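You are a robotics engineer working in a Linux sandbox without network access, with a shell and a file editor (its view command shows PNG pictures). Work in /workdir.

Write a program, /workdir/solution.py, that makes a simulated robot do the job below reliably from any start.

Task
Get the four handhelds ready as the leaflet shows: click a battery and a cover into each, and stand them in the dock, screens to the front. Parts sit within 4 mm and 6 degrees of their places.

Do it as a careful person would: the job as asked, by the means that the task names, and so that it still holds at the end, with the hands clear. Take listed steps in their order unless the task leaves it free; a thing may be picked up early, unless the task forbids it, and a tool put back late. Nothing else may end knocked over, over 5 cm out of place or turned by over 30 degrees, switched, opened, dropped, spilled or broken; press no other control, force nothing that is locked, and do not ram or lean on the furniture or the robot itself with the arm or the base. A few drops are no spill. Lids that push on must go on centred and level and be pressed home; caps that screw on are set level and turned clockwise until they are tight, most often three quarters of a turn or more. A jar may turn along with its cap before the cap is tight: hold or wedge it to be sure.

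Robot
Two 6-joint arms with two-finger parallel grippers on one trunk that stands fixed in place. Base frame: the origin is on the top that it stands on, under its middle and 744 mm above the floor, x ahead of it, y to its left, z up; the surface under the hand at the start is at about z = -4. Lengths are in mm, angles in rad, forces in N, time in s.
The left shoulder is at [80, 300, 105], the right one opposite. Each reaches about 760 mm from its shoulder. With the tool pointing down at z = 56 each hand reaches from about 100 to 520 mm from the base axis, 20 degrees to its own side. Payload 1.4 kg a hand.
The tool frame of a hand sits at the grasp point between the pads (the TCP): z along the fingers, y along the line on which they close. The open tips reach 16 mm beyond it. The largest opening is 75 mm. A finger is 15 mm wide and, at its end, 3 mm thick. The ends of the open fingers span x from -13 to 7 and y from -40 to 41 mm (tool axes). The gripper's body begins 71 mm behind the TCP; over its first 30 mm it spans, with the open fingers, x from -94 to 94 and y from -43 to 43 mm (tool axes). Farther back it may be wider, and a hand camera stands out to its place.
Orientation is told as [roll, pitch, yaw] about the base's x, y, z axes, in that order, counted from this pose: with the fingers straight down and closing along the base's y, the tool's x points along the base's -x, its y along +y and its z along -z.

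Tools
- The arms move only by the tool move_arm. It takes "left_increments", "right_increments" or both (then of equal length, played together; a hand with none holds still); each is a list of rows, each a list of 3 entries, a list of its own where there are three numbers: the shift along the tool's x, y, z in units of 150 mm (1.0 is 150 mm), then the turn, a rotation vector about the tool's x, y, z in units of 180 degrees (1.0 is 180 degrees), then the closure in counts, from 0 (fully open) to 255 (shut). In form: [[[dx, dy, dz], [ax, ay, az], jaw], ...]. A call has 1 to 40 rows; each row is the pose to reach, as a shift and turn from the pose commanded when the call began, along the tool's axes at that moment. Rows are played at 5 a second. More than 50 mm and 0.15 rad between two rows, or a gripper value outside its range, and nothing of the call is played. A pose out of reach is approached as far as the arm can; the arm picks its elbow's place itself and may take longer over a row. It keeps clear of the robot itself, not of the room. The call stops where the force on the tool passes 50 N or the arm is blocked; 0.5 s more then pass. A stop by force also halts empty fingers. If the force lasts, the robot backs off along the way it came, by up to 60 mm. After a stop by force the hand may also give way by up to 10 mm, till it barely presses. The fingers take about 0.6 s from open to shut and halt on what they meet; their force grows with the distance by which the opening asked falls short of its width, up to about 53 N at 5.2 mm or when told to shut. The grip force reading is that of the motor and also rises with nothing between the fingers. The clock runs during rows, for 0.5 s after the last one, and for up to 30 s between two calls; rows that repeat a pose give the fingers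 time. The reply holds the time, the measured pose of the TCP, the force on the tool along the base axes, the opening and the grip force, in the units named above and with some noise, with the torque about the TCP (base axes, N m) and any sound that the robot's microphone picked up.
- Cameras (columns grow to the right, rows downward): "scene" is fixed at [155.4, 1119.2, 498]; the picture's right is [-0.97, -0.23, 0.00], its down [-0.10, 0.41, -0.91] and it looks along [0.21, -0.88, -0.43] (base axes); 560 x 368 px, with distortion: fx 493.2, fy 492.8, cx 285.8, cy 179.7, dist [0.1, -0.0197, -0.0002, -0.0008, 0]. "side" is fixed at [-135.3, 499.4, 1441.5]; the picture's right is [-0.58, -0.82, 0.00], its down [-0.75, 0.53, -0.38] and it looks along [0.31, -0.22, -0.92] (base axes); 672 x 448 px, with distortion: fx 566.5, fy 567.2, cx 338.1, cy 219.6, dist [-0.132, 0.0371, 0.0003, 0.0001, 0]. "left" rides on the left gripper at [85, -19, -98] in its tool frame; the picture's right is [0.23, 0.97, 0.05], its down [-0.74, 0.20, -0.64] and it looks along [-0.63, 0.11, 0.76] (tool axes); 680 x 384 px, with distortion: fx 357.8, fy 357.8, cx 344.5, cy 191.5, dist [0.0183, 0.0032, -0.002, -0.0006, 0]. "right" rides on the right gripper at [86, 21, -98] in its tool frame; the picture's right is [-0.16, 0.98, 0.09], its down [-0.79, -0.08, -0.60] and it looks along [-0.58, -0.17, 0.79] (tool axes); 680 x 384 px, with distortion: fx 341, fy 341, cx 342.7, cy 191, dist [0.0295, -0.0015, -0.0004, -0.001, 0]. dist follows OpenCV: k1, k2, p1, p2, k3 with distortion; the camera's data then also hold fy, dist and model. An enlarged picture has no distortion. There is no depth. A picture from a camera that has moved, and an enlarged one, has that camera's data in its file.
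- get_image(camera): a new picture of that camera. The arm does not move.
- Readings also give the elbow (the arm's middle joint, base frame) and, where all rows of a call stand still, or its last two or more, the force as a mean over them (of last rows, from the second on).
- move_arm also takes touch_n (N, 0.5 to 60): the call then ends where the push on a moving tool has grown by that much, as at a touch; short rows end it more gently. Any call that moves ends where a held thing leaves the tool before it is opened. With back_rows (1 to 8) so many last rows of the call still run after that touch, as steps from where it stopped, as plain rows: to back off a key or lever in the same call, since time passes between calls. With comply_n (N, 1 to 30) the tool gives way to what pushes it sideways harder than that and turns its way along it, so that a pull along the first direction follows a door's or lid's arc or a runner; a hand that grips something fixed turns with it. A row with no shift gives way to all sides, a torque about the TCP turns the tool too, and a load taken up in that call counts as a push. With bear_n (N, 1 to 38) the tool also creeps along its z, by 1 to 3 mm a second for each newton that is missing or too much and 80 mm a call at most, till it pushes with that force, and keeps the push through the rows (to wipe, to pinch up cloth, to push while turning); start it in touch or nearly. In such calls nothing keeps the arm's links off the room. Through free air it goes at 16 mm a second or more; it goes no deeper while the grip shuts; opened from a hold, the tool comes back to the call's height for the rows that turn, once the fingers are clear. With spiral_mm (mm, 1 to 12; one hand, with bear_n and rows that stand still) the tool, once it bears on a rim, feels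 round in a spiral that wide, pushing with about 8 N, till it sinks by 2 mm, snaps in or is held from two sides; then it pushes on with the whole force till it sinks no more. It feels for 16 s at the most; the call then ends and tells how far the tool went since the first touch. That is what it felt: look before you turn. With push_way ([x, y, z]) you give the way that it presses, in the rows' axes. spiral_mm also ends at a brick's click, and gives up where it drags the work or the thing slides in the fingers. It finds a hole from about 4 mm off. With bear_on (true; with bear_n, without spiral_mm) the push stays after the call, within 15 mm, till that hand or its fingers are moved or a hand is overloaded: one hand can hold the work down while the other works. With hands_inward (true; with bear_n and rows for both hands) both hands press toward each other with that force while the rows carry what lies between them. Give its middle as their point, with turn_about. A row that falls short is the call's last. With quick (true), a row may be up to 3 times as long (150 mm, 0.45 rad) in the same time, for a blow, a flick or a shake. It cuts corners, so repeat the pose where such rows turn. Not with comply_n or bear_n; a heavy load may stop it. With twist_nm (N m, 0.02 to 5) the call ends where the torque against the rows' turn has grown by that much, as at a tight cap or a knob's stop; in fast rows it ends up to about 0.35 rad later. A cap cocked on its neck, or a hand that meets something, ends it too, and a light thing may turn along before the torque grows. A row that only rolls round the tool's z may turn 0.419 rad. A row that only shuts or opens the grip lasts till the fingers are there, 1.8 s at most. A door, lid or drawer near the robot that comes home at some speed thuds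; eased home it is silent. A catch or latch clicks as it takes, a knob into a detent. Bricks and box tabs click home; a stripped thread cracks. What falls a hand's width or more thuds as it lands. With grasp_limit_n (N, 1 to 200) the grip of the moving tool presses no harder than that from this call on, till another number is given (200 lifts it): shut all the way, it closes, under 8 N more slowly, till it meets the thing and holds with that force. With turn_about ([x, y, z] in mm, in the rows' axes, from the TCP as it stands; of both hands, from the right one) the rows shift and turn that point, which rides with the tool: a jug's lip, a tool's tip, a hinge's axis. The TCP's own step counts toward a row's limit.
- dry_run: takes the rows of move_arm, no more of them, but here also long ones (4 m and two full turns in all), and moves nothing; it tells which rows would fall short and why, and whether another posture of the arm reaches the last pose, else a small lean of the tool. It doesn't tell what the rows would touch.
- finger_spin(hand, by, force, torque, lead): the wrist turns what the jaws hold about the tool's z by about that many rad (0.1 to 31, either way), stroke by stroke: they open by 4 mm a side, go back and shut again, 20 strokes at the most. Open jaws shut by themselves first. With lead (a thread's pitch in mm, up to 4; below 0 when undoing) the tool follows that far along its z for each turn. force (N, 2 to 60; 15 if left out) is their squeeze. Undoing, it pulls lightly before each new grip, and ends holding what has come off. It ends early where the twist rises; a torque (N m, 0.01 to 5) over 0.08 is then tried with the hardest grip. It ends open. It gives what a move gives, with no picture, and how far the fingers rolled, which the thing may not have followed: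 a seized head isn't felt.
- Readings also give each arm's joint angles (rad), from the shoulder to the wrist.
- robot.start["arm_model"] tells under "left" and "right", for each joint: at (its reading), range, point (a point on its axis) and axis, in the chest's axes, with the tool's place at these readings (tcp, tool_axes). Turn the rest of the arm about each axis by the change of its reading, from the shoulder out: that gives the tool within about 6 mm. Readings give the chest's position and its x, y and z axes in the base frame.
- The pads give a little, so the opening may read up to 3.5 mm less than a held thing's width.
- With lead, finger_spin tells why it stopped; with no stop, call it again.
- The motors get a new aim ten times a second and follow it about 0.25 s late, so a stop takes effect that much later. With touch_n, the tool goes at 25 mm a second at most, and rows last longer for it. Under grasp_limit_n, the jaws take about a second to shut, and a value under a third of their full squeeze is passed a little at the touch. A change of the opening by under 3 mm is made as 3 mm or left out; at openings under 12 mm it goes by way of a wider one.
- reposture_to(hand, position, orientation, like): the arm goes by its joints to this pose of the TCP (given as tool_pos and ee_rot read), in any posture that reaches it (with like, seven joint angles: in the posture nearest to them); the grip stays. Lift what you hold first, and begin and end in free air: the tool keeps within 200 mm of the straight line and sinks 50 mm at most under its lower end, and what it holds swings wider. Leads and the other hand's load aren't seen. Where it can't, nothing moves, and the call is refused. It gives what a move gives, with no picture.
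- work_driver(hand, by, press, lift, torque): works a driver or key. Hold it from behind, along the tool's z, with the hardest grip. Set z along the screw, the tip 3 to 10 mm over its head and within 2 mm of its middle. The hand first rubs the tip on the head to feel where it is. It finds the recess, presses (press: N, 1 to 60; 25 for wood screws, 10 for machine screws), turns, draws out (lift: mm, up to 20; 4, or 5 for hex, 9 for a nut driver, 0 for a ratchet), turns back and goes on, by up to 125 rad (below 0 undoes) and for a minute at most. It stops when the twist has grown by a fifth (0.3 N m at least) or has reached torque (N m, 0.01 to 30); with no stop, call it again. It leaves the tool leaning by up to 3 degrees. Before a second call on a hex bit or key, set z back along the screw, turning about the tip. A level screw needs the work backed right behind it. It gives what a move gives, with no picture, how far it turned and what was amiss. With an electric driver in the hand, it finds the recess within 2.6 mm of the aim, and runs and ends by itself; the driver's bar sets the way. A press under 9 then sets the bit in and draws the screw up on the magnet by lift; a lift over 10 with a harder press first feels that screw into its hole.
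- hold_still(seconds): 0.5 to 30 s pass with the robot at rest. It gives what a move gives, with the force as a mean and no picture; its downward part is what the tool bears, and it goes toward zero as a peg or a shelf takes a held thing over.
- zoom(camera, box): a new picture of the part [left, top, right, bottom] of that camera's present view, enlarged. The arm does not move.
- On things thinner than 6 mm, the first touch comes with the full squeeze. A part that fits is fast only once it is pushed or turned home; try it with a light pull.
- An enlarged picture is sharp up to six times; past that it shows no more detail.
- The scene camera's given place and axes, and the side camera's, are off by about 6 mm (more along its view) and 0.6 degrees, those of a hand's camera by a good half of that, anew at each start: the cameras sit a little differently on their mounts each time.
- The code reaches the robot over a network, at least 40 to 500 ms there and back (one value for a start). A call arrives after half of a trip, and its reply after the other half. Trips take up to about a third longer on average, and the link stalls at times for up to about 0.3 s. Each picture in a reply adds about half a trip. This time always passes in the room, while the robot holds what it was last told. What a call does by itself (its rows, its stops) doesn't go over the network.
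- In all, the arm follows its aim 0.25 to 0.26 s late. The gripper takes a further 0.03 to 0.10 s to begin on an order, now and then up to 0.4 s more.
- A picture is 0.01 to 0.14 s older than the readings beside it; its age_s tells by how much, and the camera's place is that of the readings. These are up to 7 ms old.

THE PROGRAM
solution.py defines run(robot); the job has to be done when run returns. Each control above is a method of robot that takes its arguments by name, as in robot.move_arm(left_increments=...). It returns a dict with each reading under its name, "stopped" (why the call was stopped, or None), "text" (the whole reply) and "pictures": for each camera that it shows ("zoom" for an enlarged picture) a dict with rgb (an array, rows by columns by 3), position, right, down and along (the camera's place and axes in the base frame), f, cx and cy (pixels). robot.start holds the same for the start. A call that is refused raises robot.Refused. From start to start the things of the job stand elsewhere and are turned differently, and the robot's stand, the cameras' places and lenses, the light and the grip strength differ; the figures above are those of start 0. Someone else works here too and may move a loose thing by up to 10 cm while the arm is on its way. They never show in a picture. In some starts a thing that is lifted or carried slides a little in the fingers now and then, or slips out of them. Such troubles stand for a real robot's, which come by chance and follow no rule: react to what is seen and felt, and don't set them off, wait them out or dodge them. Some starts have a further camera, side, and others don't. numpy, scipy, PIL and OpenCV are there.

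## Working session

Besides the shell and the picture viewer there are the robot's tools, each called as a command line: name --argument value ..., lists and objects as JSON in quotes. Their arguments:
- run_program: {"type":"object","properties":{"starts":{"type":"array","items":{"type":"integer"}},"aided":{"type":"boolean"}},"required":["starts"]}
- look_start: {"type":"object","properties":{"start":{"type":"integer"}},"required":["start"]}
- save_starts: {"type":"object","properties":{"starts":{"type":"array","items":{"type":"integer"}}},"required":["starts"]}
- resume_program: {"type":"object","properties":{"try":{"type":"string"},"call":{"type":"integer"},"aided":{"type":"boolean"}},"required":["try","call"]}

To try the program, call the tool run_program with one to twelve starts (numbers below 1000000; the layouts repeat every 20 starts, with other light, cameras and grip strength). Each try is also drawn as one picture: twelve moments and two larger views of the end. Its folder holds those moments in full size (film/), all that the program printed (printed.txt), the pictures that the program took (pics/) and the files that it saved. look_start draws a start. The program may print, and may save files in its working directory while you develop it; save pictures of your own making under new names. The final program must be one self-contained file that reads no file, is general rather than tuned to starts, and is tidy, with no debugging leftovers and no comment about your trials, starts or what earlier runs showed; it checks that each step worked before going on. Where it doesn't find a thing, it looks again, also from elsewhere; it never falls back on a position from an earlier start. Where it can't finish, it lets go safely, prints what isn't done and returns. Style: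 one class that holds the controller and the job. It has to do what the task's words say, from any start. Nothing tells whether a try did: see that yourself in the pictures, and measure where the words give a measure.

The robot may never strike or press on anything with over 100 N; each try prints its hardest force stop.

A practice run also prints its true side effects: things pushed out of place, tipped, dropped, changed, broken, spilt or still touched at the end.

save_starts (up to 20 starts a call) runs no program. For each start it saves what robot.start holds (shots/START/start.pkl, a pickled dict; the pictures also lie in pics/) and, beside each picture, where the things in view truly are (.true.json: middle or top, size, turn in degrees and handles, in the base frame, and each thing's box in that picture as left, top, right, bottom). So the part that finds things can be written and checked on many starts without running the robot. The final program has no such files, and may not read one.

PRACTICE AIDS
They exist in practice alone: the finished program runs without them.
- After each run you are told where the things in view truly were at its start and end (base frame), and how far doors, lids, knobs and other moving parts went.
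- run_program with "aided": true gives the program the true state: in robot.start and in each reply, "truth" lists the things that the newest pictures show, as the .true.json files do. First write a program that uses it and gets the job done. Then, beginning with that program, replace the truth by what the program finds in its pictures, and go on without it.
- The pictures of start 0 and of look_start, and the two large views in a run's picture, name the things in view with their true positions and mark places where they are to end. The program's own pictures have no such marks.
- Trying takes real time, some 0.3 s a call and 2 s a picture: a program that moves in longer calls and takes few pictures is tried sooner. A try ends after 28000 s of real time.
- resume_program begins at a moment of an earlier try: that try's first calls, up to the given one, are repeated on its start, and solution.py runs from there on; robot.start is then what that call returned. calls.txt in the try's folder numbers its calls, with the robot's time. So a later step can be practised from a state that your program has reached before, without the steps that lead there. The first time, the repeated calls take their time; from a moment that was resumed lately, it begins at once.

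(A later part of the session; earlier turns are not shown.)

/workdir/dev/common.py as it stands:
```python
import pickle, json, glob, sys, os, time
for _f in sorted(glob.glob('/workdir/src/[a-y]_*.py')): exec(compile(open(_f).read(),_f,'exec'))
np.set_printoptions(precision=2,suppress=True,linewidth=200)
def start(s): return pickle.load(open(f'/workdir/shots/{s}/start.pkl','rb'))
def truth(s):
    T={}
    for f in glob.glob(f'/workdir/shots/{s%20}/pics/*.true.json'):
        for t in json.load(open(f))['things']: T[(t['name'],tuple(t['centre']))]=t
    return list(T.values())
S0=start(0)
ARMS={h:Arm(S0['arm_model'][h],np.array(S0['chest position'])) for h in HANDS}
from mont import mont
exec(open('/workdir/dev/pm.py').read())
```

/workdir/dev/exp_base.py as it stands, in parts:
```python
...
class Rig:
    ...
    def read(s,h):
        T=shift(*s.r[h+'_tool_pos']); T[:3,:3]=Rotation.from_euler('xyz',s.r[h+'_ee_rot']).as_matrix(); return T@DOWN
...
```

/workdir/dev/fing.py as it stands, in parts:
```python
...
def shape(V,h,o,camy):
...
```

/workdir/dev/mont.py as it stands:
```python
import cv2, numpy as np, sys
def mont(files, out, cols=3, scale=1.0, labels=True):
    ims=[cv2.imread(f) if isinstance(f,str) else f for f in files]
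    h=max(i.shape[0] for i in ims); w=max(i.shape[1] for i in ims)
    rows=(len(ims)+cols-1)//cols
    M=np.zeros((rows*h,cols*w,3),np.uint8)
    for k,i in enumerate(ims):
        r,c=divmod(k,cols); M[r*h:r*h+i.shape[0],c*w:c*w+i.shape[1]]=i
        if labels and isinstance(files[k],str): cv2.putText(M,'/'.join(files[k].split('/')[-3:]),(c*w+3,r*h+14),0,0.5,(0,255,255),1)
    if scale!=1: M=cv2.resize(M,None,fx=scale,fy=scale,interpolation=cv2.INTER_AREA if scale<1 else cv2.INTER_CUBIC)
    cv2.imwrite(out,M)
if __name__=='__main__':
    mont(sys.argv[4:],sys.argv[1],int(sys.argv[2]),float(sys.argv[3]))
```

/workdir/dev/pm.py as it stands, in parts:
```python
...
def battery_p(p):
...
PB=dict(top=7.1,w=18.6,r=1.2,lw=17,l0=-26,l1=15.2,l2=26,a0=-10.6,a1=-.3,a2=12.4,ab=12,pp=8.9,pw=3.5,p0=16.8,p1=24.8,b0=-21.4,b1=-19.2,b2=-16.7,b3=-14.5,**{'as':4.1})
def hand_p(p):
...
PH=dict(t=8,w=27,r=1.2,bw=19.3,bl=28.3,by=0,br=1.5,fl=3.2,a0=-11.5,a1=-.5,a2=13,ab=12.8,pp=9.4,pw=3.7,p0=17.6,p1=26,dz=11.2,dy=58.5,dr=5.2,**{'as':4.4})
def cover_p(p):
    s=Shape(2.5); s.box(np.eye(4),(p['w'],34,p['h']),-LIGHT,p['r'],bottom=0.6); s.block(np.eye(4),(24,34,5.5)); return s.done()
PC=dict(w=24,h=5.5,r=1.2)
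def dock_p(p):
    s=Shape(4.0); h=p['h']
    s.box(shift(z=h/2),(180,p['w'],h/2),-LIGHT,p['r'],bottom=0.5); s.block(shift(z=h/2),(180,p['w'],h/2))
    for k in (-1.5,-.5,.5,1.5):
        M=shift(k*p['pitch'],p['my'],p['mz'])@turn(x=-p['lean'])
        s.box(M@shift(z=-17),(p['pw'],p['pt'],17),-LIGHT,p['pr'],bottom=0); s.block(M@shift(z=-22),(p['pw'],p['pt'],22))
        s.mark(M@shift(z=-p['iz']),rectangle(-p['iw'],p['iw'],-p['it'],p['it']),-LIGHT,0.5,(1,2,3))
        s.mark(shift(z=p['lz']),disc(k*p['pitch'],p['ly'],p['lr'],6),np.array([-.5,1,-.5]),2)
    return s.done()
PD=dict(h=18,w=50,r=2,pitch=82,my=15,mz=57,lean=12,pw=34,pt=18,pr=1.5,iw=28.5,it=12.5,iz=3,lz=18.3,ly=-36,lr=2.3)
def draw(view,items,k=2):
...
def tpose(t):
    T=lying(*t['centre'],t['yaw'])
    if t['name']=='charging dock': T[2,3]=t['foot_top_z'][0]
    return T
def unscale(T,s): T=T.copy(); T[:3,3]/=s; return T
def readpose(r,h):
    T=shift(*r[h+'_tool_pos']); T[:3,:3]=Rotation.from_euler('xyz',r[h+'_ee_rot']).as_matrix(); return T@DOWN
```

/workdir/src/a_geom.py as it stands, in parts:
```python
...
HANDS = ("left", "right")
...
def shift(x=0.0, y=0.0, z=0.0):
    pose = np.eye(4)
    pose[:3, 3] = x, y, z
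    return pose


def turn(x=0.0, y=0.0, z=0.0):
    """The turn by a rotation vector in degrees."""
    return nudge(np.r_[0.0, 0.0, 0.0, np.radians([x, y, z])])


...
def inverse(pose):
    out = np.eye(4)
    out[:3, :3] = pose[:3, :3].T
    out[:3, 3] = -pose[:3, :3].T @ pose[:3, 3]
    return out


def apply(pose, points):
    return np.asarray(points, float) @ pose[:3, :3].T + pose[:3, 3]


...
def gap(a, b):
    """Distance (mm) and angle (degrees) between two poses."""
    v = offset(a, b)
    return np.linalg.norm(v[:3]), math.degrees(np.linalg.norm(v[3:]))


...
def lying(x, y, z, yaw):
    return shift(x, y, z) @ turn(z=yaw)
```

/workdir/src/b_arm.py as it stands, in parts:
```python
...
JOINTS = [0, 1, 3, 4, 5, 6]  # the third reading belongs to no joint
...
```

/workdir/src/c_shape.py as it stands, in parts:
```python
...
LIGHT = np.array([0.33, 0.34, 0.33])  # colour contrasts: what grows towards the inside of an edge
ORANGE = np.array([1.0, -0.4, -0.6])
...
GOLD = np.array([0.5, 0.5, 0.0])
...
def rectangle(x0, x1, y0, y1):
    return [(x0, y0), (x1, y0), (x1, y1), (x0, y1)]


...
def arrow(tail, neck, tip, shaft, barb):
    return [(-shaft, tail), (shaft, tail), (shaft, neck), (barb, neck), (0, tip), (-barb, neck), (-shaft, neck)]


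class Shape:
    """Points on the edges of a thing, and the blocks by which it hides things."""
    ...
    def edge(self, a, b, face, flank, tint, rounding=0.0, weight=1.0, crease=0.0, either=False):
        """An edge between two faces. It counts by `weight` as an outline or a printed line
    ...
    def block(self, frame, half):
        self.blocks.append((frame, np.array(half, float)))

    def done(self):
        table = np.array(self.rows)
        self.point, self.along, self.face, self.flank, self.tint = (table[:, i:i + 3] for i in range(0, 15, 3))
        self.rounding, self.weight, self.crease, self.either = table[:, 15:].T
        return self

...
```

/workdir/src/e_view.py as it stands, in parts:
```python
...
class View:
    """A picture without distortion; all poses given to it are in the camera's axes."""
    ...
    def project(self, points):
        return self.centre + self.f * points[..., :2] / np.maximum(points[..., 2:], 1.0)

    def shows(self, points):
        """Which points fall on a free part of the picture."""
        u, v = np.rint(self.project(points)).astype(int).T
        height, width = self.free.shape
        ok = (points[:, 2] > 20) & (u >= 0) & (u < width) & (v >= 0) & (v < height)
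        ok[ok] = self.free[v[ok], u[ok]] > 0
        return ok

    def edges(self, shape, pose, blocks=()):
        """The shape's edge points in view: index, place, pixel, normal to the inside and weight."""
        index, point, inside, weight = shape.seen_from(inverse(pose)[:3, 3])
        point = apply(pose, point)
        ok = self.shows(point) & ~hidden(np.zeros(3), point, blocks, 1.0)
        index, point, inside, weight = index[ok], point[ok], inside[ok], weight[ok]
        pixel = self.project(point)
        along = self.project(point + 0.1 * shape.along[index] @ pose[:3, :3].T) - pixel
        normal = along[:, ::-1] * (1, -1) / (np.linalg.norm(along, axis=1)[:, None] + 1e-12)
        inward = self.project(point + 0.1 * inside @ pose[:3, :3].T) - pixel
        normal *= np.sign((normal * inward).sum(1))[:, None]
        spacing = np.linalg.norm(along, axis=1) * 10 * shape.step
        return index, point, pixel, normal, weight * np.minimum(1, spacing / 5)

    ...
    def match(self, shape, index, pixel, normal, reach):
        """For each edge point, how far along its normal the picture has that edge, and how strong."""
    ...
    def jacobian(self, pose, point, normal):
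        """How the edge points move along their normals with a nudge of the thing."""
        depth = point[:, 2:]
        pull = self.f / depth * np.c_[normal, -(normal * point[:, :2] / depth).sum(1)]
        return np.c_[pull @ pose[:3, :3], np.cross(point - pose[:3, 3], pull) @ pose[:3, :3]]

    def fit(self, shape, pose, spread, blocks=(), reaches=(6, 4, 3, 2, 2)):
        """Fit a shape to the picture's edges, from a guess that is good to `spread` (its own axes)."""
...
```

View /workdir/dev/m1.png

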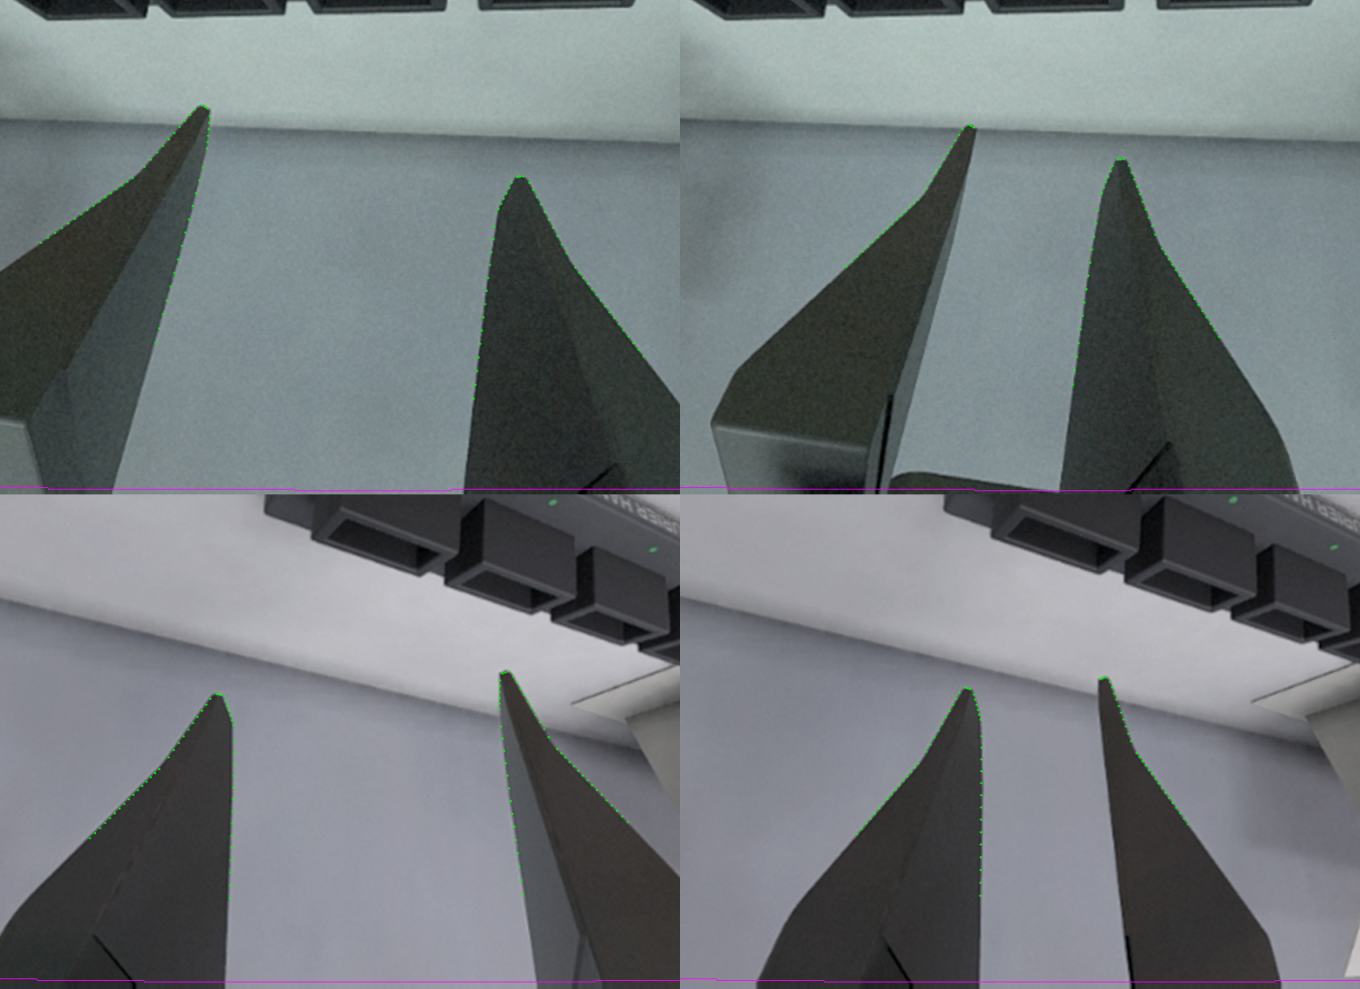

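```bash
cd /workdir; python3 - <<'E'
s=open('src/e_view.py').read()
s=s.replace('''    def edges(self''','''    def mask(self, points, margin):
        """Leave out the part of the picture that a convex body covers."""
        points = points[points[:, 2] > 10]
        if len(points) > 2:
            hull = cv2.convexHull(np.rint(self.project(points)).astype(np.int32))
            cv2.fillConvexPoly(self.free, hull, 0)
            cv2.polylines(self.free, [hull], True, 0, 2 * margin)

    def plan(self, plane, half, cell):
        """The picture laid onto a plane (rows along its y), and which cells of it are in view."""
        x, y = np.meshgrid(*(np.arange(-int(h / cell), int(h / cell) + 1) * cell for h in half))
        points = apply(plane, np.c_[x.ravel(), y.ravel(), np.zeros(x.size)])
        steep = np.abs(points @ plane[:3, 2]) > 0.33 * np.linalg.norm(points, axis=1)
        pixels = self.project(points).reshape(*x.shape, 2).astype(np.float32)
        smooth = cv2.GaussianBlur(self.rgb, (0, 0), 0.5 * cell)
        return cv2.remap(smooth, pixels, None, cv2.INTER_LINEAR), (self.shows(points) & steep).reshape(x.shape)

    def candidates(self, pattern, plane, half, count):
        """The likeliest poses of a pattern on a plane, by masked correlation over all turns."""
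        cell = pattern.cell
        colour, seen = self.plan(plane, np.add(half, pattern.radius), cell)
        seen = seen.astype(np.float32)
        value = (colour @ pattern.tint).astype(np.float32) * seen
        best, yaws = np.zeros_like(value), np.zeros_like(value)
        for yaw, ink, area in pattern.turns:
            n, t, tt, v, vv, tv = (cv2.filter2D(a, -1, b, borderType=cv2.BORDER_CONSTANT) for a, b in (
                (seen, area), (seen, ink), (seen, ink * ink), (value, area), (value * value, area), (value, ink)))
            n = np.maximum(n, 1)
            spread = np.maximum(tt - t * t / n, 0.02 * n) * np.maximum(vv - v * v / n, 60 * n)
            score = (tv - t * v / n) / np.sqrt(spread) * np.clip(2 * n / area.sum() - 0.5, 0, 1)
            yaws[score > best] = yaw
            best = np.maximum(best, score)
        found = []
        while len(found) < count and best.max() > 0.45:
            row, column = (int(i) for i in np.unravel_index(best.argmax(), best.shape))
            found.append(plane @ lying((column - best.shape[1] // 2) * cell, (row - best.shape[0] // 2) * cell,
                                       0, yaws[row, column]))
            cv2.circle(best, (column, row), int(30 / cell), 0, -1)
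        return found

    def edges(self''')
open('src/e_view.py','w').write(s)
s=open('src/c_shape.py').read()
s+='''

class Pattern:
    """How a face looks in one colour contrast: polygons with their values, painted in order."""

    def __init__(self, tint, cell, yaws, layers):
        self.tint, self.cell = tint, cell
        self.radius = np.linalg.norm(layers[0][0], axis=1).max()
        size = 2 * int(self.radius / cell) + 3
        self.turns = []
        for yaw in yaws:
            canvas = np.zeros((4 * size, 4 * size, 2), np.float32)
            for polygon, value in layers:
                corners = np.array(polygon) @ turn(z=yaw)[:2, :2].T * 4 / cell + 2 * size - 0.5
                cv2.fillPoly(canvas, [np.rint(corners).astype(np.int32)], (value, 1))
            self.turns.append((yaw, *cv2.split(cv2.resize(canvas, (size, size), interpolation=cv2.INTER_AREA))))
'''
open('src/c_shape.py','w').write(s)
E
cat >> dev/pm.py <<'E'
FING=np.array([(-40,1.25,-22.5),(-8.1,-0.15,14.7),(3.65,0.2,16.45),(4.5,2.8,16.6),(4.7,7.6,-11.3),(4.85,16.85,-33.7)])
def fshape(o,camy):
    s=Shape(1.0)
    for side in (1,-1):
        P=(FING+[0,o/2,0])*[1,side,1]
        for i in range(0 if o/2-side*camy>6 else 2,5):
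            a,b=(P[i+1],P[i]) if side>0 else (P[i],P[i+1])
            s.edge(a,b,(.66,0,-.75),np.zeros(3),-LIGHT,weight=3 if i==2 else 1)
    return s.done()
def fmask(v,M,o):
    Ti=inverse(M)
    for side in (1,-1):
        for part in (list(FING[:5])+[(5,0,-22)],[FING[0],FING[4],(5,0,-11),(5,25,-52),(5,27,-62),(5,27,-75),(5,0,-75),(-90,1,-58),(-90,1,-75)]):
            v.mask(apply(Ti,(np.array(part)+[0,o/2,0])*[1,side,1]),4)
    v.mask(apply(Ti,list(itertools.product((8,-90),(-62,62),(-64,-100)))),2)
PATS={'handheld':Pattern(ORANGE,3,range(0,180,6),[(rectangle(-35,35,-85,85),0),(rectangle(-27,27,-75,75),1),(rectangle(-20,20,-29,29),0)]),
 'battery':Pattern(GOLD,2,range(0,360,12),[(rectangle(-23,23,-32,32),0),(rectangle(-17,17,-26,15),1),(arrow(-10.6,-.3,12.4,4.1,12),0.1),(rectangle(-12.5,12.5,17,25),.6),(rectangle(-13,11,-21,-14.5),.5)]),
 'battery cover':Pattern(-LIGHT,3,range(0,180,10),[(rectangle(-35,35,-45,45),0),(rectangle(-26,26,-36,36),1)]),
 'charging dock':Pattern(-LIGHT,6,range(-135,-44,3),[(rectangle(-200,200,-70,80),0),(rectangle(-180,180,-58,55),1)])}
TOP={'handheld':11,'battery':7,'battery cover':0,'charging dock':18}
E
cat > dev/det1.py <<'E'
from common import *
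SH={'handheld':hand_p(PH),'battery':battery_p(PB),'battery cover':cover_p(PC),'charging dock':dock_p(PD)}
def load(run):
    st,log=pickle.load(open(f'../runs/{run}/log.pkl','rb')); out=[]; MM={}
    for l in log:
        if l[0] not in('pic','zoom') or l[1] not in HANDS: continue
        v=View(l[2]); h=v.h=l[1]; v.r=l[3]; v.truth=l[4]; v.tool=readpose(l[3],h); M=inverse(v.tool)@v.pose; o=l[3][h+'_opening']; v.zoom=l[0]=='zoom'
        if h not in MM: MM[h]=inverse(v.fit(fshape(o,M[1,3]),inverse(M),[2.5,2.5,4,.004,.004,.004],reaches=(25,16,10,6,4,3,2)).pose)
        v.M=MM[h]; fmask(v,v.M,o); v.cam=v.tool@v.M; v.q=np.array(l[3][h+'_joint angles'])[JOINTS]; v.rgb=v.rgb; out.append(v)
    return out
if __name__=='__main__':
    vs=load('006_start4'); T=truth(4); s=352/360; ims=[]
    for v in [vs[i] for i in (0,4,5,7,10,25)]:
        items=[]; t0=time.time()
        for n in SH:
            z=[tpose(t)[2,3] for t in T if t['name']==n][0]
            plane=unscale(inverse(v.cam)@shift(330,v.tool[1,3],z),s)@shift(z=TOP[n])
            for c in v.candidates(PATS[n],plane,(250,330),6):
                fs=[v.fit(SH[n],c@shift(z=-TOP[n])@turn(z=k),[20,20,20,.08,.08,.2],reaches=(12,8,6,4,3,2,2)) for k in ((0,180) if n=='handheld' else (0,))]
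                f=max(fs,key=lambda f:f.score); items.append((SH[n],f.pose,'%.2f %d'%(f.score,f.support)))
        print(time.time()-t0); ims.append(draw(v,items))
    mont(ims,'m1.png',2,0.72)
E
cd dev; python3 det1.py
```

```text
1.9022259712219238
1.9018983840942383
1.7828199863433838
1.9368960857391357
1.848400354385376
1.9850540161132812
```

View /workdir/dev/m1.png

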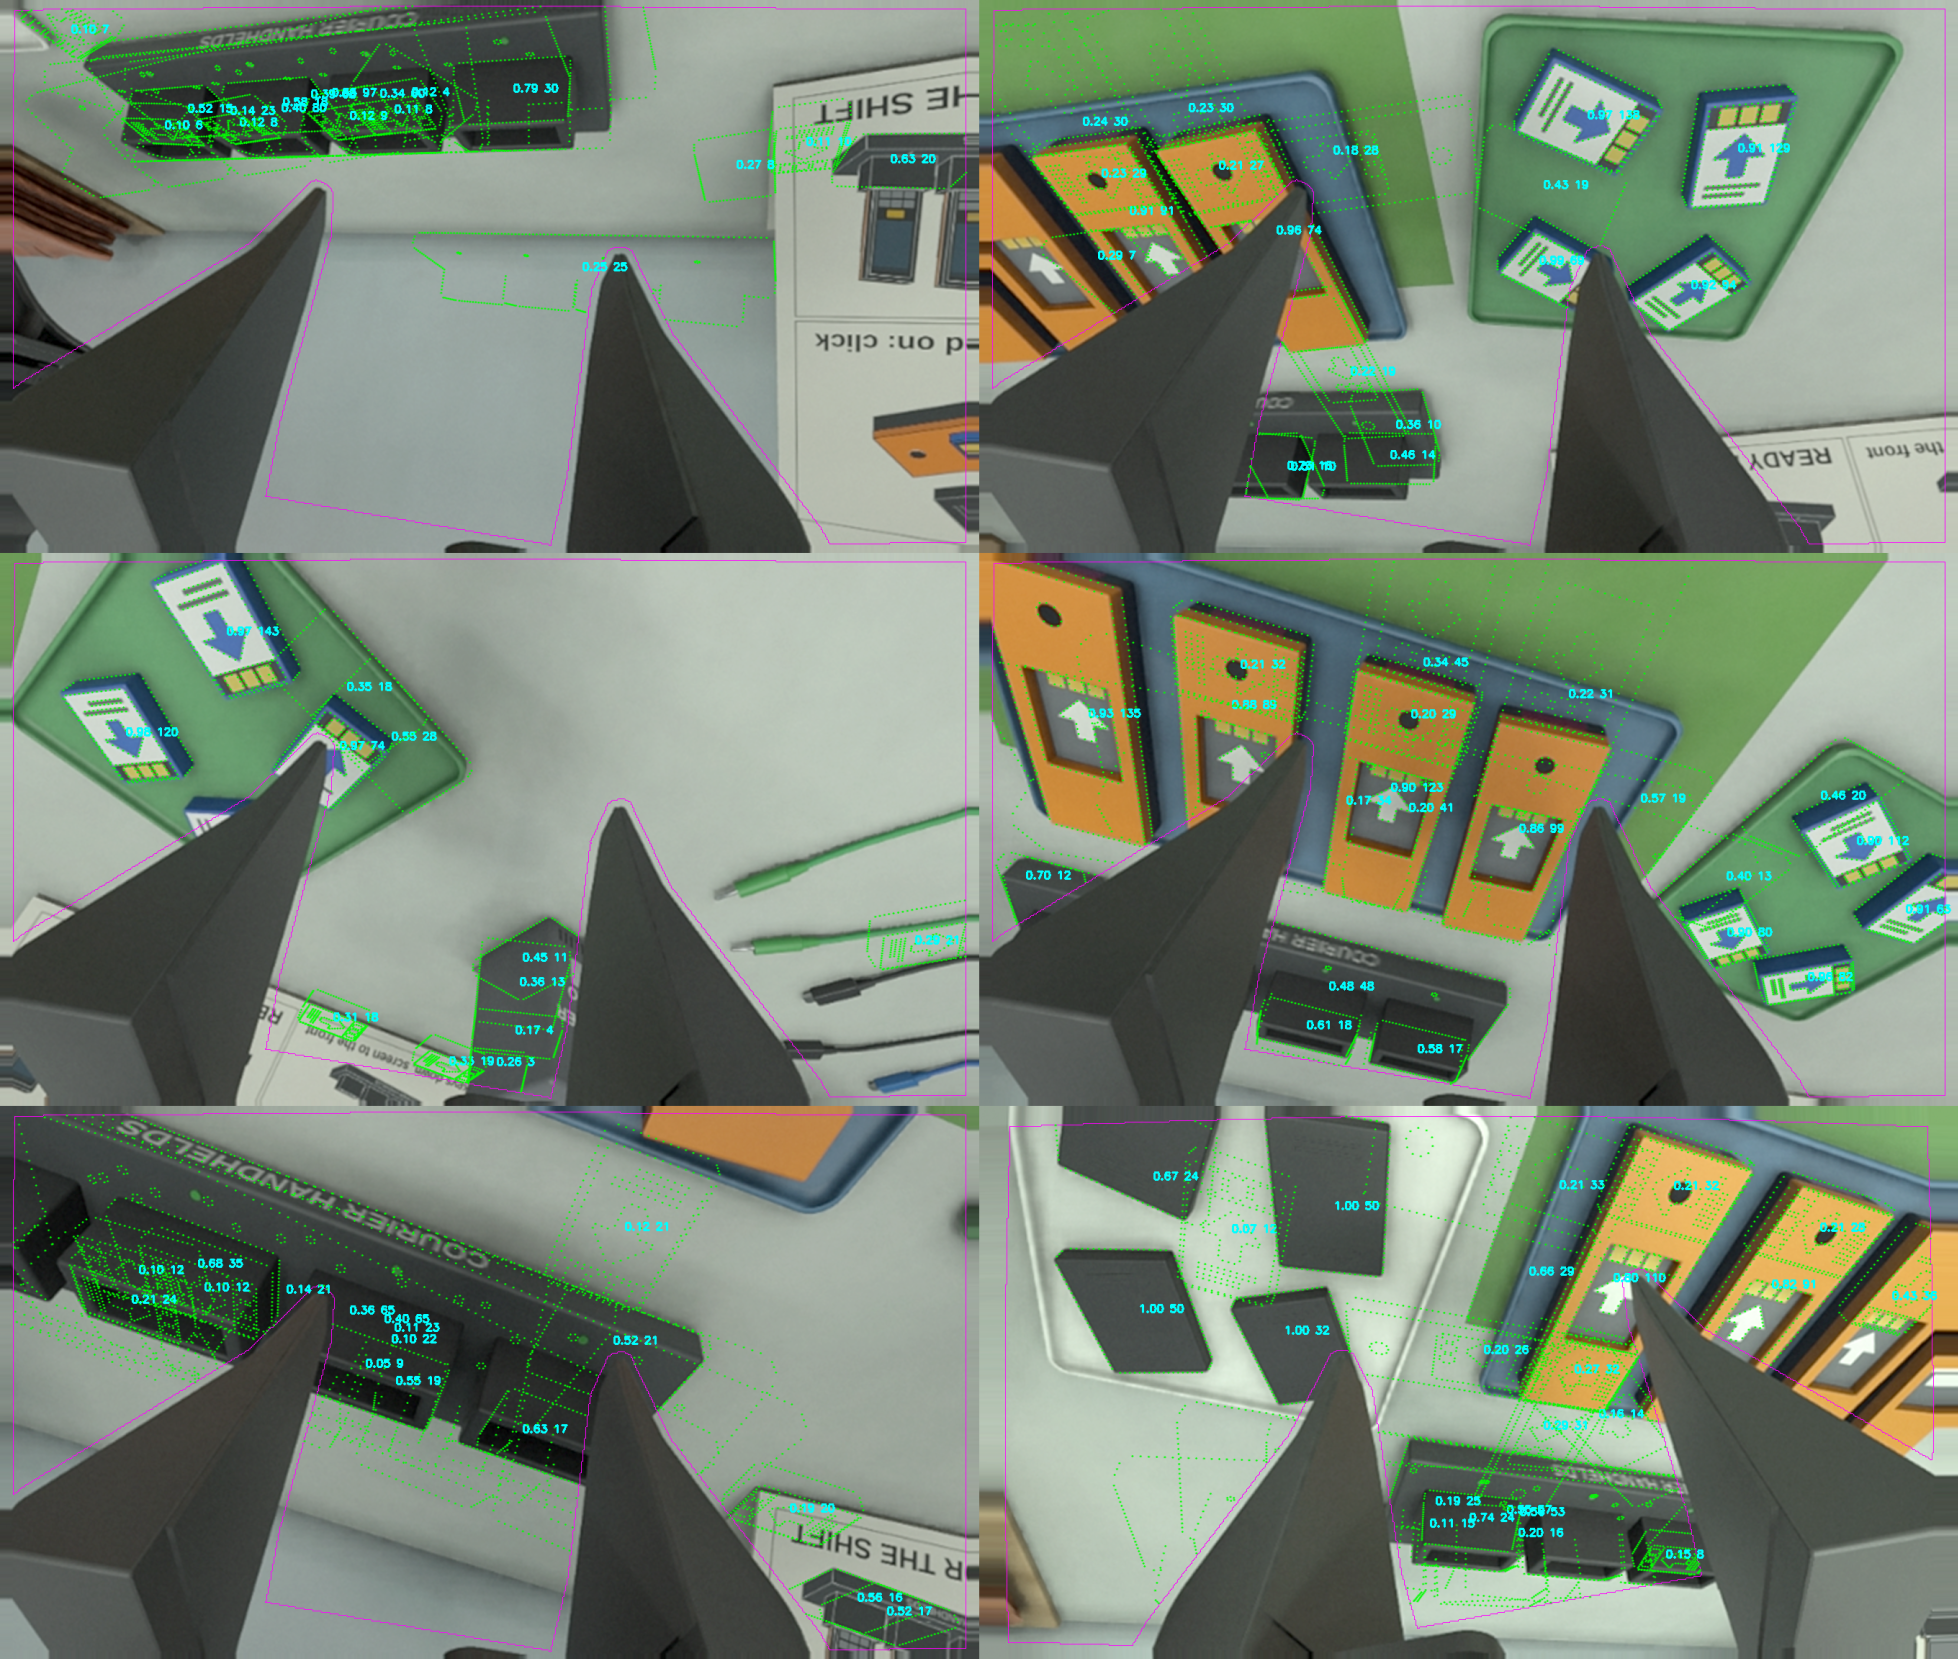

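```bash
cd /workdir/dev; cat > ba1.py <<'E'
from det1 import *
runs={'004_start3':3,'005_start11':11,'006_start0':0,'006_start4':4,'006_start5':5,'006_start9':9,'006_start14':14,'006_start19':19}
def work(run):
    k=runs[run]; vs=load(run); T0=truth(k); s=[t for t in T0 if t['name']=='charging dock'][0]['size'][0]/360; out=[]
    for v in vs:
        T=[t for t in T0 if t['name'] in SH]
        if k==9: T=[t for t in T if t['centre'][:2]!=[273,206]]
        hyp=[]
        if v.zoom: hyp=[cam] if cam is not None else []
        else:
          for t in T:
            n=t['name']; P=unscale(inverse(v.cam)@tpose(t),s)
            u=v.project(P[:3,3])
            if P[2,3]<30 or not(-20<u[0]<700 and -20<u[1]<350): continue
            pl=unscale(inverse(v.cam)@shift(*tpose(t)[:3,3]),s)@shift(z=TOP[n])
            for c in v.candidates(PATS[n],pl,(15,15),1):
                g=P.copy(); g[:3,3]=(c@shift(z=-TOP[n]))[:3,3]
                for dx in ((-15,0,15) if 'dock' in n else (0,)):
                    f=v.fit(SH[n],g@shift(dx),[20,20,20,.08,.08,.1],reaches=(12,8,6,4,3,2,2))
                    if f.score>(.75 if 'dock' not in n else .45) and f.support>40 and gap(f.pose,P)[0]<45: hyp.append(tpose(t)@inverse(unscale(f.pose,1/s)))
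        best=(0,None)
        for c in hyp[:4]:
            fs=[v.fit(SH[t['name']],unscale(inverse(c)@tpose(t),s),[3,3,3,.02,.02,.02],reaches=(6,3,2)) for t in T]
            tot=sum(f.support*(f.score>.45) for f in fs)
            if tot>best[0]: best=(tot,c)
        cam=best[1]; items=[]
        if cam is not None:
            for i,t in enumerate(T):
                f=v.fit(SH[t['name']],unscale(inverse(cam)@tpose(t),s),[4,4,4,.02,.02,.02],reaches=(8,6,4,3,2,2))
                items.append((i,t['name'],f.pose,f.score,f.support))
        out.append(items)
    return run,s,T,out
if __name__=='__main__':
    from multiprocessing import Pool
    with Pool(2) as p: R=p.map(work,list(runs))
    pickle.dump(R,open('ba1.pkl','wb'))
    for run,s,T,out in R: print(run,[sum(i[3]>.7 for i in o) for o in out])
E
export OMP_NUM_THREADS=1 OPENBLAS_NUM_THREADS=1; time python3 ba1.py
cat > ba2.py <<'E'
from det1 import *
R=pickle.load(open('ba1.pkl','rb'))
VS={run:load(run) for run,*_ in R if run in ('004_start3','005_start11','006_start4','006_start14','006_start19')}
def refine(name,fn,p,minscore,reaches,fixed=()):
    obs=[[v,T] for run,s,_,out in R if run in VS for v,items in zip(VS[run],out) for i,n,T,sc,su in items if n==name and sc>minscore and su>40]
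    keys=[k for k in p if k not in fixed]
    for reach in reaches:
        sh=fn(p); D=[]
        for k in keys:
            for e in (1e-3,-1e-3):
                s2=fn({**p,k:p[k]+e})
                if len(s2.point)==len(sh.point): break
            D.append((s2,e))
        H=np.eye(len(keys))*1.0; b=np.zeros(len(keys)); sc=[]; rr=[]
        for o in obs:
            v=o[0]; f=v.fit(sh,o[1],[3,3,3,.02,.02,.02],reaches=(reach,2)); o[1]=T=f.pose; sc.append(f.score)
            i,P,px,n,w=v.edges(sh,T)
            if len(i)<12: continue
            d,st=v.match(sh,i,px,n,reach); w=w*np.clip((st-1.5)/4,0,1)/(1+(d/(.4*reach))**2)**2; rr.append(np.sqrt((w*d*d).sum()/w.sum()))
            J=v.jacobian(T,P,n); eye=inverse(T)[:3,3]; Jp=[]
            P0=apply(inverse(T),P); unit=(P0-sh.point[i])/np.maximum(sh.rounding[i],1e-6)[:,None]
            for s2,e in D: Jp.append((((s2.point[i]-sh.point[i])+unit*(s2.rounding[i]-sh.rounding[i])[:,None])*J[:,:3]).sum(1)/e)
            Jp=np.array(Jp).T; A=J.T@(J*w[:,None])+np.diag([1e-3]*3+[10]*3); B=J.T@(Jp*w[:,None]); Ai=np.linalg.inv(A)
            H+=Jp.T@(Jp*w[:,None])-B.T@Ai@B; b+=Jp.T@(w*d)-B.T@Ai@(J.T@(w*d))
        dx=np.linalg.solve(H,b)
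        for k,x in zip(keys,dx): p[k]+=x
    print(name,len(obs),np.percentile(sc,[5,25,50,75]),np.median(rr)); print({k:round(float(x),2) for k,x in p.items()})
which=sys.argv[1]
if 'b' in which: refine('battery',battery_p,{k:x+1e-4*np.pi for k,x in PB.items()},.75,(3,2,2,2),('top',))
if 'h' in which: refine('handheld',hand_p,{k:x+1e-2 for k,x in PH.items()},.7,(3,2,2,2,2))
if 'c' in which: refine('battery cover',cover_p,PC,.8,(3,2,2,2))
if 'd' in which: refine('charging dock',dock_p,{k:x+1e-2 for k,x in PD.items()},.4,(8,6,6,4,4,3,3,2,2,2))
E
time python3 ba2.py bhcd
```

```text
004_start3 [np.int64(6), np.int64(6), np.int64(5), np.int64(6), np.int64(6), np.int64(4), np.int64(6), np.int64(8), np.int64(7), np.int64(9), np.int64(7), np.int64(7), np.int64(4), np.int64(4), 0, 0, 0, np.int64(4), np.int64(8), np.int64(6), np.int64(4), np.int64(6), np.int64(5), np.int64(5), np.int64(5), np.int64(6), np.int64(5), np.int64(5), np.int64(5), np.int64(5), np.int64(5), np.int64(5), np.int64(5), np.int64(4), np.int64(4), np.int64(8), np.int64(8), np.int64(8), np.int64(8), np.int64(0), np.int64(3), np.int64(7), 0, np.int64(0), 0, np.int64(7), np.int64(6), np.int64(7), np.int64(5), np.int64(6), np.int64(5), np.int64(4), np.int64(3), 0, np.int64(5), np.int64(4)]
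005_start11 [np.int64(4), np.int64(1), np.int64(4), np.int64(2), np.int64(4), np.int64(2), np.int64(5), np.int64(1), np.int64(7), np.int64(2), np.int64(5), np.int64(1), 0, 0, np.int64(4), np.int64(2), np.int64(3), np.int64(1), np.int64(4), np.int64(2), np.int64(6), np.int64(3), 0, 0, np.int64(1), np.int64(0), np.int64(4), np.int64(2)]
006_start0 [0, np.int64(0), 0, 0, np.int64(8), np.int64(6), np.int64(6), np.int64(8), np.int64(4), np.int64(5), 0, np.int64(4), np.int64(4), np.int64(8), np.int64(6), np.int64(4), np.int64(6), np.int64(6), np.int64(4), np.int64(6), np.int64(5), 0, 0, 0, 0, np.int64(8), np.int64(4), np.int64(6), np.int64(7), np.int64(4), np.int64(7), 0, np.int64(6), np.int64(5), np.int64(7), np.int64(7), np.int64(4), np.int64(6), np.int64(5), np.int64(4), np.int64(5), np.int64(4)]
006_start4 [np.int64(0), np.int64(0), np.int64(0), np.int64(0), np.int64(8), np.int64(4), np.int64(7), np.int64(8), np.int64(3), np.int64(5), 0, np.int64(6), np.int64(4), np.int64(7), np.int64(7), np.int64(4), np.int64(6), np.int64(4), np.int64(4), np.int64(5), np.int64(5), 0, 0, 0, 0, np.int64(8), np.int64(5), np.int64(7), np.int64(8), np.int64(3), np.int64(4), 0, np.int64(1), np.int64(4), np.int64(8), np.int64(6), np.int64(3), np.int64(6), np.int64(6), np.int64(4), np.int64(6), np.int64(5)]
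006_start5 [np.int64(0), np.int64(0), np.int64(0), np.int64(0), np.int64(8), np.int64(4), np.int64(7), np.int64(9), np.int64(5), np.int64(5), 0, np.int64(3), np.int64(6), np.int64(8), np.int64(7), np.int64(6), np.int64(7), np.int64(5), np.int64(5), np.int64(6), np.int64(5), np.int64(0), np.int64(0), np.int64(0), np.int64(0), np.int64(7), np.int64(3), np.int64(7), np.int64(8), np.int64(2), np.int64(6), 0, np.int64(6), np.int64(6), np.int64(6), np.int64(7), np.int64(5), np.int64(4), np.int64(5), np.int64(3), 0, np.int64(5)]
006_start9 [0, 0, 0, 0, np.int64(7), np.int64(4), np.int64(5), np.int64(6), np.int64(4), np.int64(3), 0, np.int64(1), np.int64(4), np.int64(6), np.int64(4), np.int64(3), np.int64(4), np.int64(4), np.int64(4), np.int64(3), np.int64(4), np.int64(1), np.int64(1), np.int64(0), np.int64(1), np.int64(7), np.int64(5), np.int64(7), np.int64(6), np.int64(4), np.int64(6), 0, np.int64(5), np.int64(3), np.int64(7), np.int64(7), np.int64(4), np.int64(6), np.int64(5), np.int64(4), np.int64(5), np.int64(5)]
006_start14 [0, 0, 0, 0, np.int64(8), np.int64(4), np.int64(7), np.int64(9), np.int64(5), np.int64(5), 0, np.int64(1), np.int64(4), np.int64(7), np.int64(7), np.int64(5), np.int64(6), np.int64(4), np.int64(4), np.int64(6), np.int64(5), 0, 0, 0, 0, np.int64(8), np.int64(4), np.int64(7), np.int64(8), np.int64(4), np.int64(7), 0, np.int64(6), np.int64(4), np.int64(7), np.int64(7), np.int64(4), np.int64(6), np.int64(5), np.int64(4), np.int64(4), np.int64(5)]
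006_start19 [np.int64(0), np.int64(0), np.int64(0), np.int64(0), np.int64(8), np.int64(4), np.int64(7), np.int64(8), np.int64(4), 0, 0, np.int64(4), np.int64(4), np.int64(8), np.int64(7), np.int64(4), np.int64(6), np.int64(5), np.int64(4), np.int64(6), np.int64(5), np.int64(0), np.int64(0), 0, np.int64(0), np.int64(8), np.int64(4), np.int64(6), np.int64(7), np.int64(3), 0, 0, np.int64(2), np.int64(4), np.int64(7), np.int64(6), 0, 0, 0, np.int64(4), np.int64(6), np.int64(4)]
battery 208 [0.93 0.97 0.98 0.99] 0.21123233471625785
{'top': 7.1, 'w': 18.48, 'r': 0.08, 'lw': 16.75, 'l0': -25.71, 'l1': 15.42, 'l2': 25.2, 'a0': -10.15, 'a1': 0.03, 'a2': 12.28, 'ab': 11.62, 'pp': 8.68, 'pw': 3.47, 'p0': 16.96, 'p1': 24.8, 'b0': -20.97, 'b1': -18.89, 'b2': -16.25, 'b3': -14.18, 'as': 3.87}
handheld 270 [0.89 0.97 0.99 1.  ] 0.17933626175029244
{'t': 9.1, 'w': 26.91, 'r': -0.0, 'bw': 19.02, 'bl': 28.28, 'by': 0.09, 'br': 0.26, 'fl': 4.62, 'a0': -11.06, 'a1': -0.37, 'a2': 13.15, 'ab': 13.03, 'pp': 9.35, 'pw': 3.72, 'p0': 17.63, 'p1': 26.05, 'dz': 11.73, 'dy': 58.26, 'dr': 4.91, 'as': 4.55}
battery cover 106 [0.99 1.   1.   1.  ] 0.06671267965592097
{'w': 23.96, 'h': 5.43, 'r': 1.15}
charging dock 73 [0.4  0.68 0.75 0.82] 0.2601187448957218
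{'h': 19.92, 'w': 46.48, 'r': 6.63, 'pitch': 84.41, 'my': 16.01, 'mz': 55.92, 'lean': 22.74, 'pw': 34.53, 'pt': 15.87, 'pr': 2.56, 'iw': 28.51, 'it': 12.51, 'iz': 3.01, 'lz': 20.93, 'ly': -33.16, 'lr': 2.61}
real	1m41.006s
user	3m3.771s
sys	0m0.374s

real	0m14.594s
user	0m14.792s
sys	0m0.623s
```

```bash
cd /workdir/dev; export OMP_NUM_THREADS=1 OPENBLAS_NUM_THREADS=1; cat >> pm.py <<'E'
PD.update({'h': 20, 'w': 50, 'r': 2.5, 'pitch': 84.4, 'my': 16.01, 'mz': 55.92, 'lean': 20, 'pw': 34.53, 'pt': 17, 'pr': 2, 'iw': 28.51, 'it': 12.51, 'iz': 3.01, 'lz': 20.5, 'ly': -34, 'lr': 2.61})
E
python3 - <<'E'
s=open('pm.py').read()
s=s.replace("s.block(M@shift(z=-22),(p['pw'],p['pt'],22))","\n        for e in (1,-1): s.block(M@shift(0,e*(p['pt']-2.5),-22),(p['pw'],2.5,22)); s.block(M@shift(e*(p['pw']-2.5),0,-22),(2.5,p['pt'],22))")
open('pm.py','w').write(s)
E
python3 ba1.py >/dev/null; cat >> ba2.py <<'E'
if 'v' in which:
    ims=[]
    for run,s,_,out in R:
        if run in ('005_start11','004_start3'):
            for v,items in zip(VS[run],out):
                for i,n,T,sc,su in items:
                    if 'dock' in n and su>(40 if v.zoom else 140):
                        f=v.fit(dock_p(PD),T,[5,5,5,.05,.05,.05],reaches=(10,8,6,4,3,2,2)); ims.append(draw(v,[(dock_p(PD),f.pose,'%.2f'%f.score)]))
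    print(len(ims)); mont(ims[:2]+ims[-4:],'m1.png',2,0.72)
E
python3 ba2.py dv; sed -e 's/and su>40\]/and su>40 and v.zoom]/' ba2.py > ba2z.py; python3 ba2z.py bhc
```

```text
charging dock 81 [0.37 0.75 0.84 0.87] 0.19185343230838053
{'h': 22.5, 'w': 49.08, 'r': 6.71, 'pitch': 84.78, 'my': 9.55, 'mz': 53.73, 'lean': 14.73, 'pw': 34.88, 'pt': 15.21, 'pr': 2.41, 'iw': 27.97, 'it': 14.05, 'iz': 0.32, 'lz': 22.55, 'ly': -35.54, 'lr': 2.41}
4
battery 2 [0.97 0.97 0.98 0.99] 0.13458703814168668
{'top': 7.1, 'w': 18.43, 'r': 0.97, 'lw': 16.72, 'l0': -25.56, 'l1': 15.23, 'l2': 25.56, 'a0': -10.6, 'a1': -0.16, 'a2': 12.49, 'ab': 11.8, 'pp': 8.71, 'pw': 3.46, 'p0': 16.74, 'p1': 24.61, 'b0': -21.04, 'b1': -18.91, 'b2': -16.36, 'b3': -14.21, 'as': 4.1}
handheld 4 [0.97 0.98 0.99 0.99] 0.14205808788076385
{'t': 9.2, 'w': 26.9, 'r': -0.16, 'bw': 18.79, 'bl': 28.0, 'by': 0.01, 'br': 1.86, 'fl': 4.84, 'a0': -10.94, 'a1': -0.23, 'a2': 13.19, 'ab': 12.89, 'pp': 9.37, 'pw': 3.74, 'p0': 17.8, 'p1': 26.19, 'dz': 11.93, 'dy': 58.48, 'dr': 5.15, 'as': 4.5}
battery cover 4 [1. 1. 1. 1.] 0.05630220639131809
{'w': 23.99, 'h': 5.35, 'r': 1.15}
```

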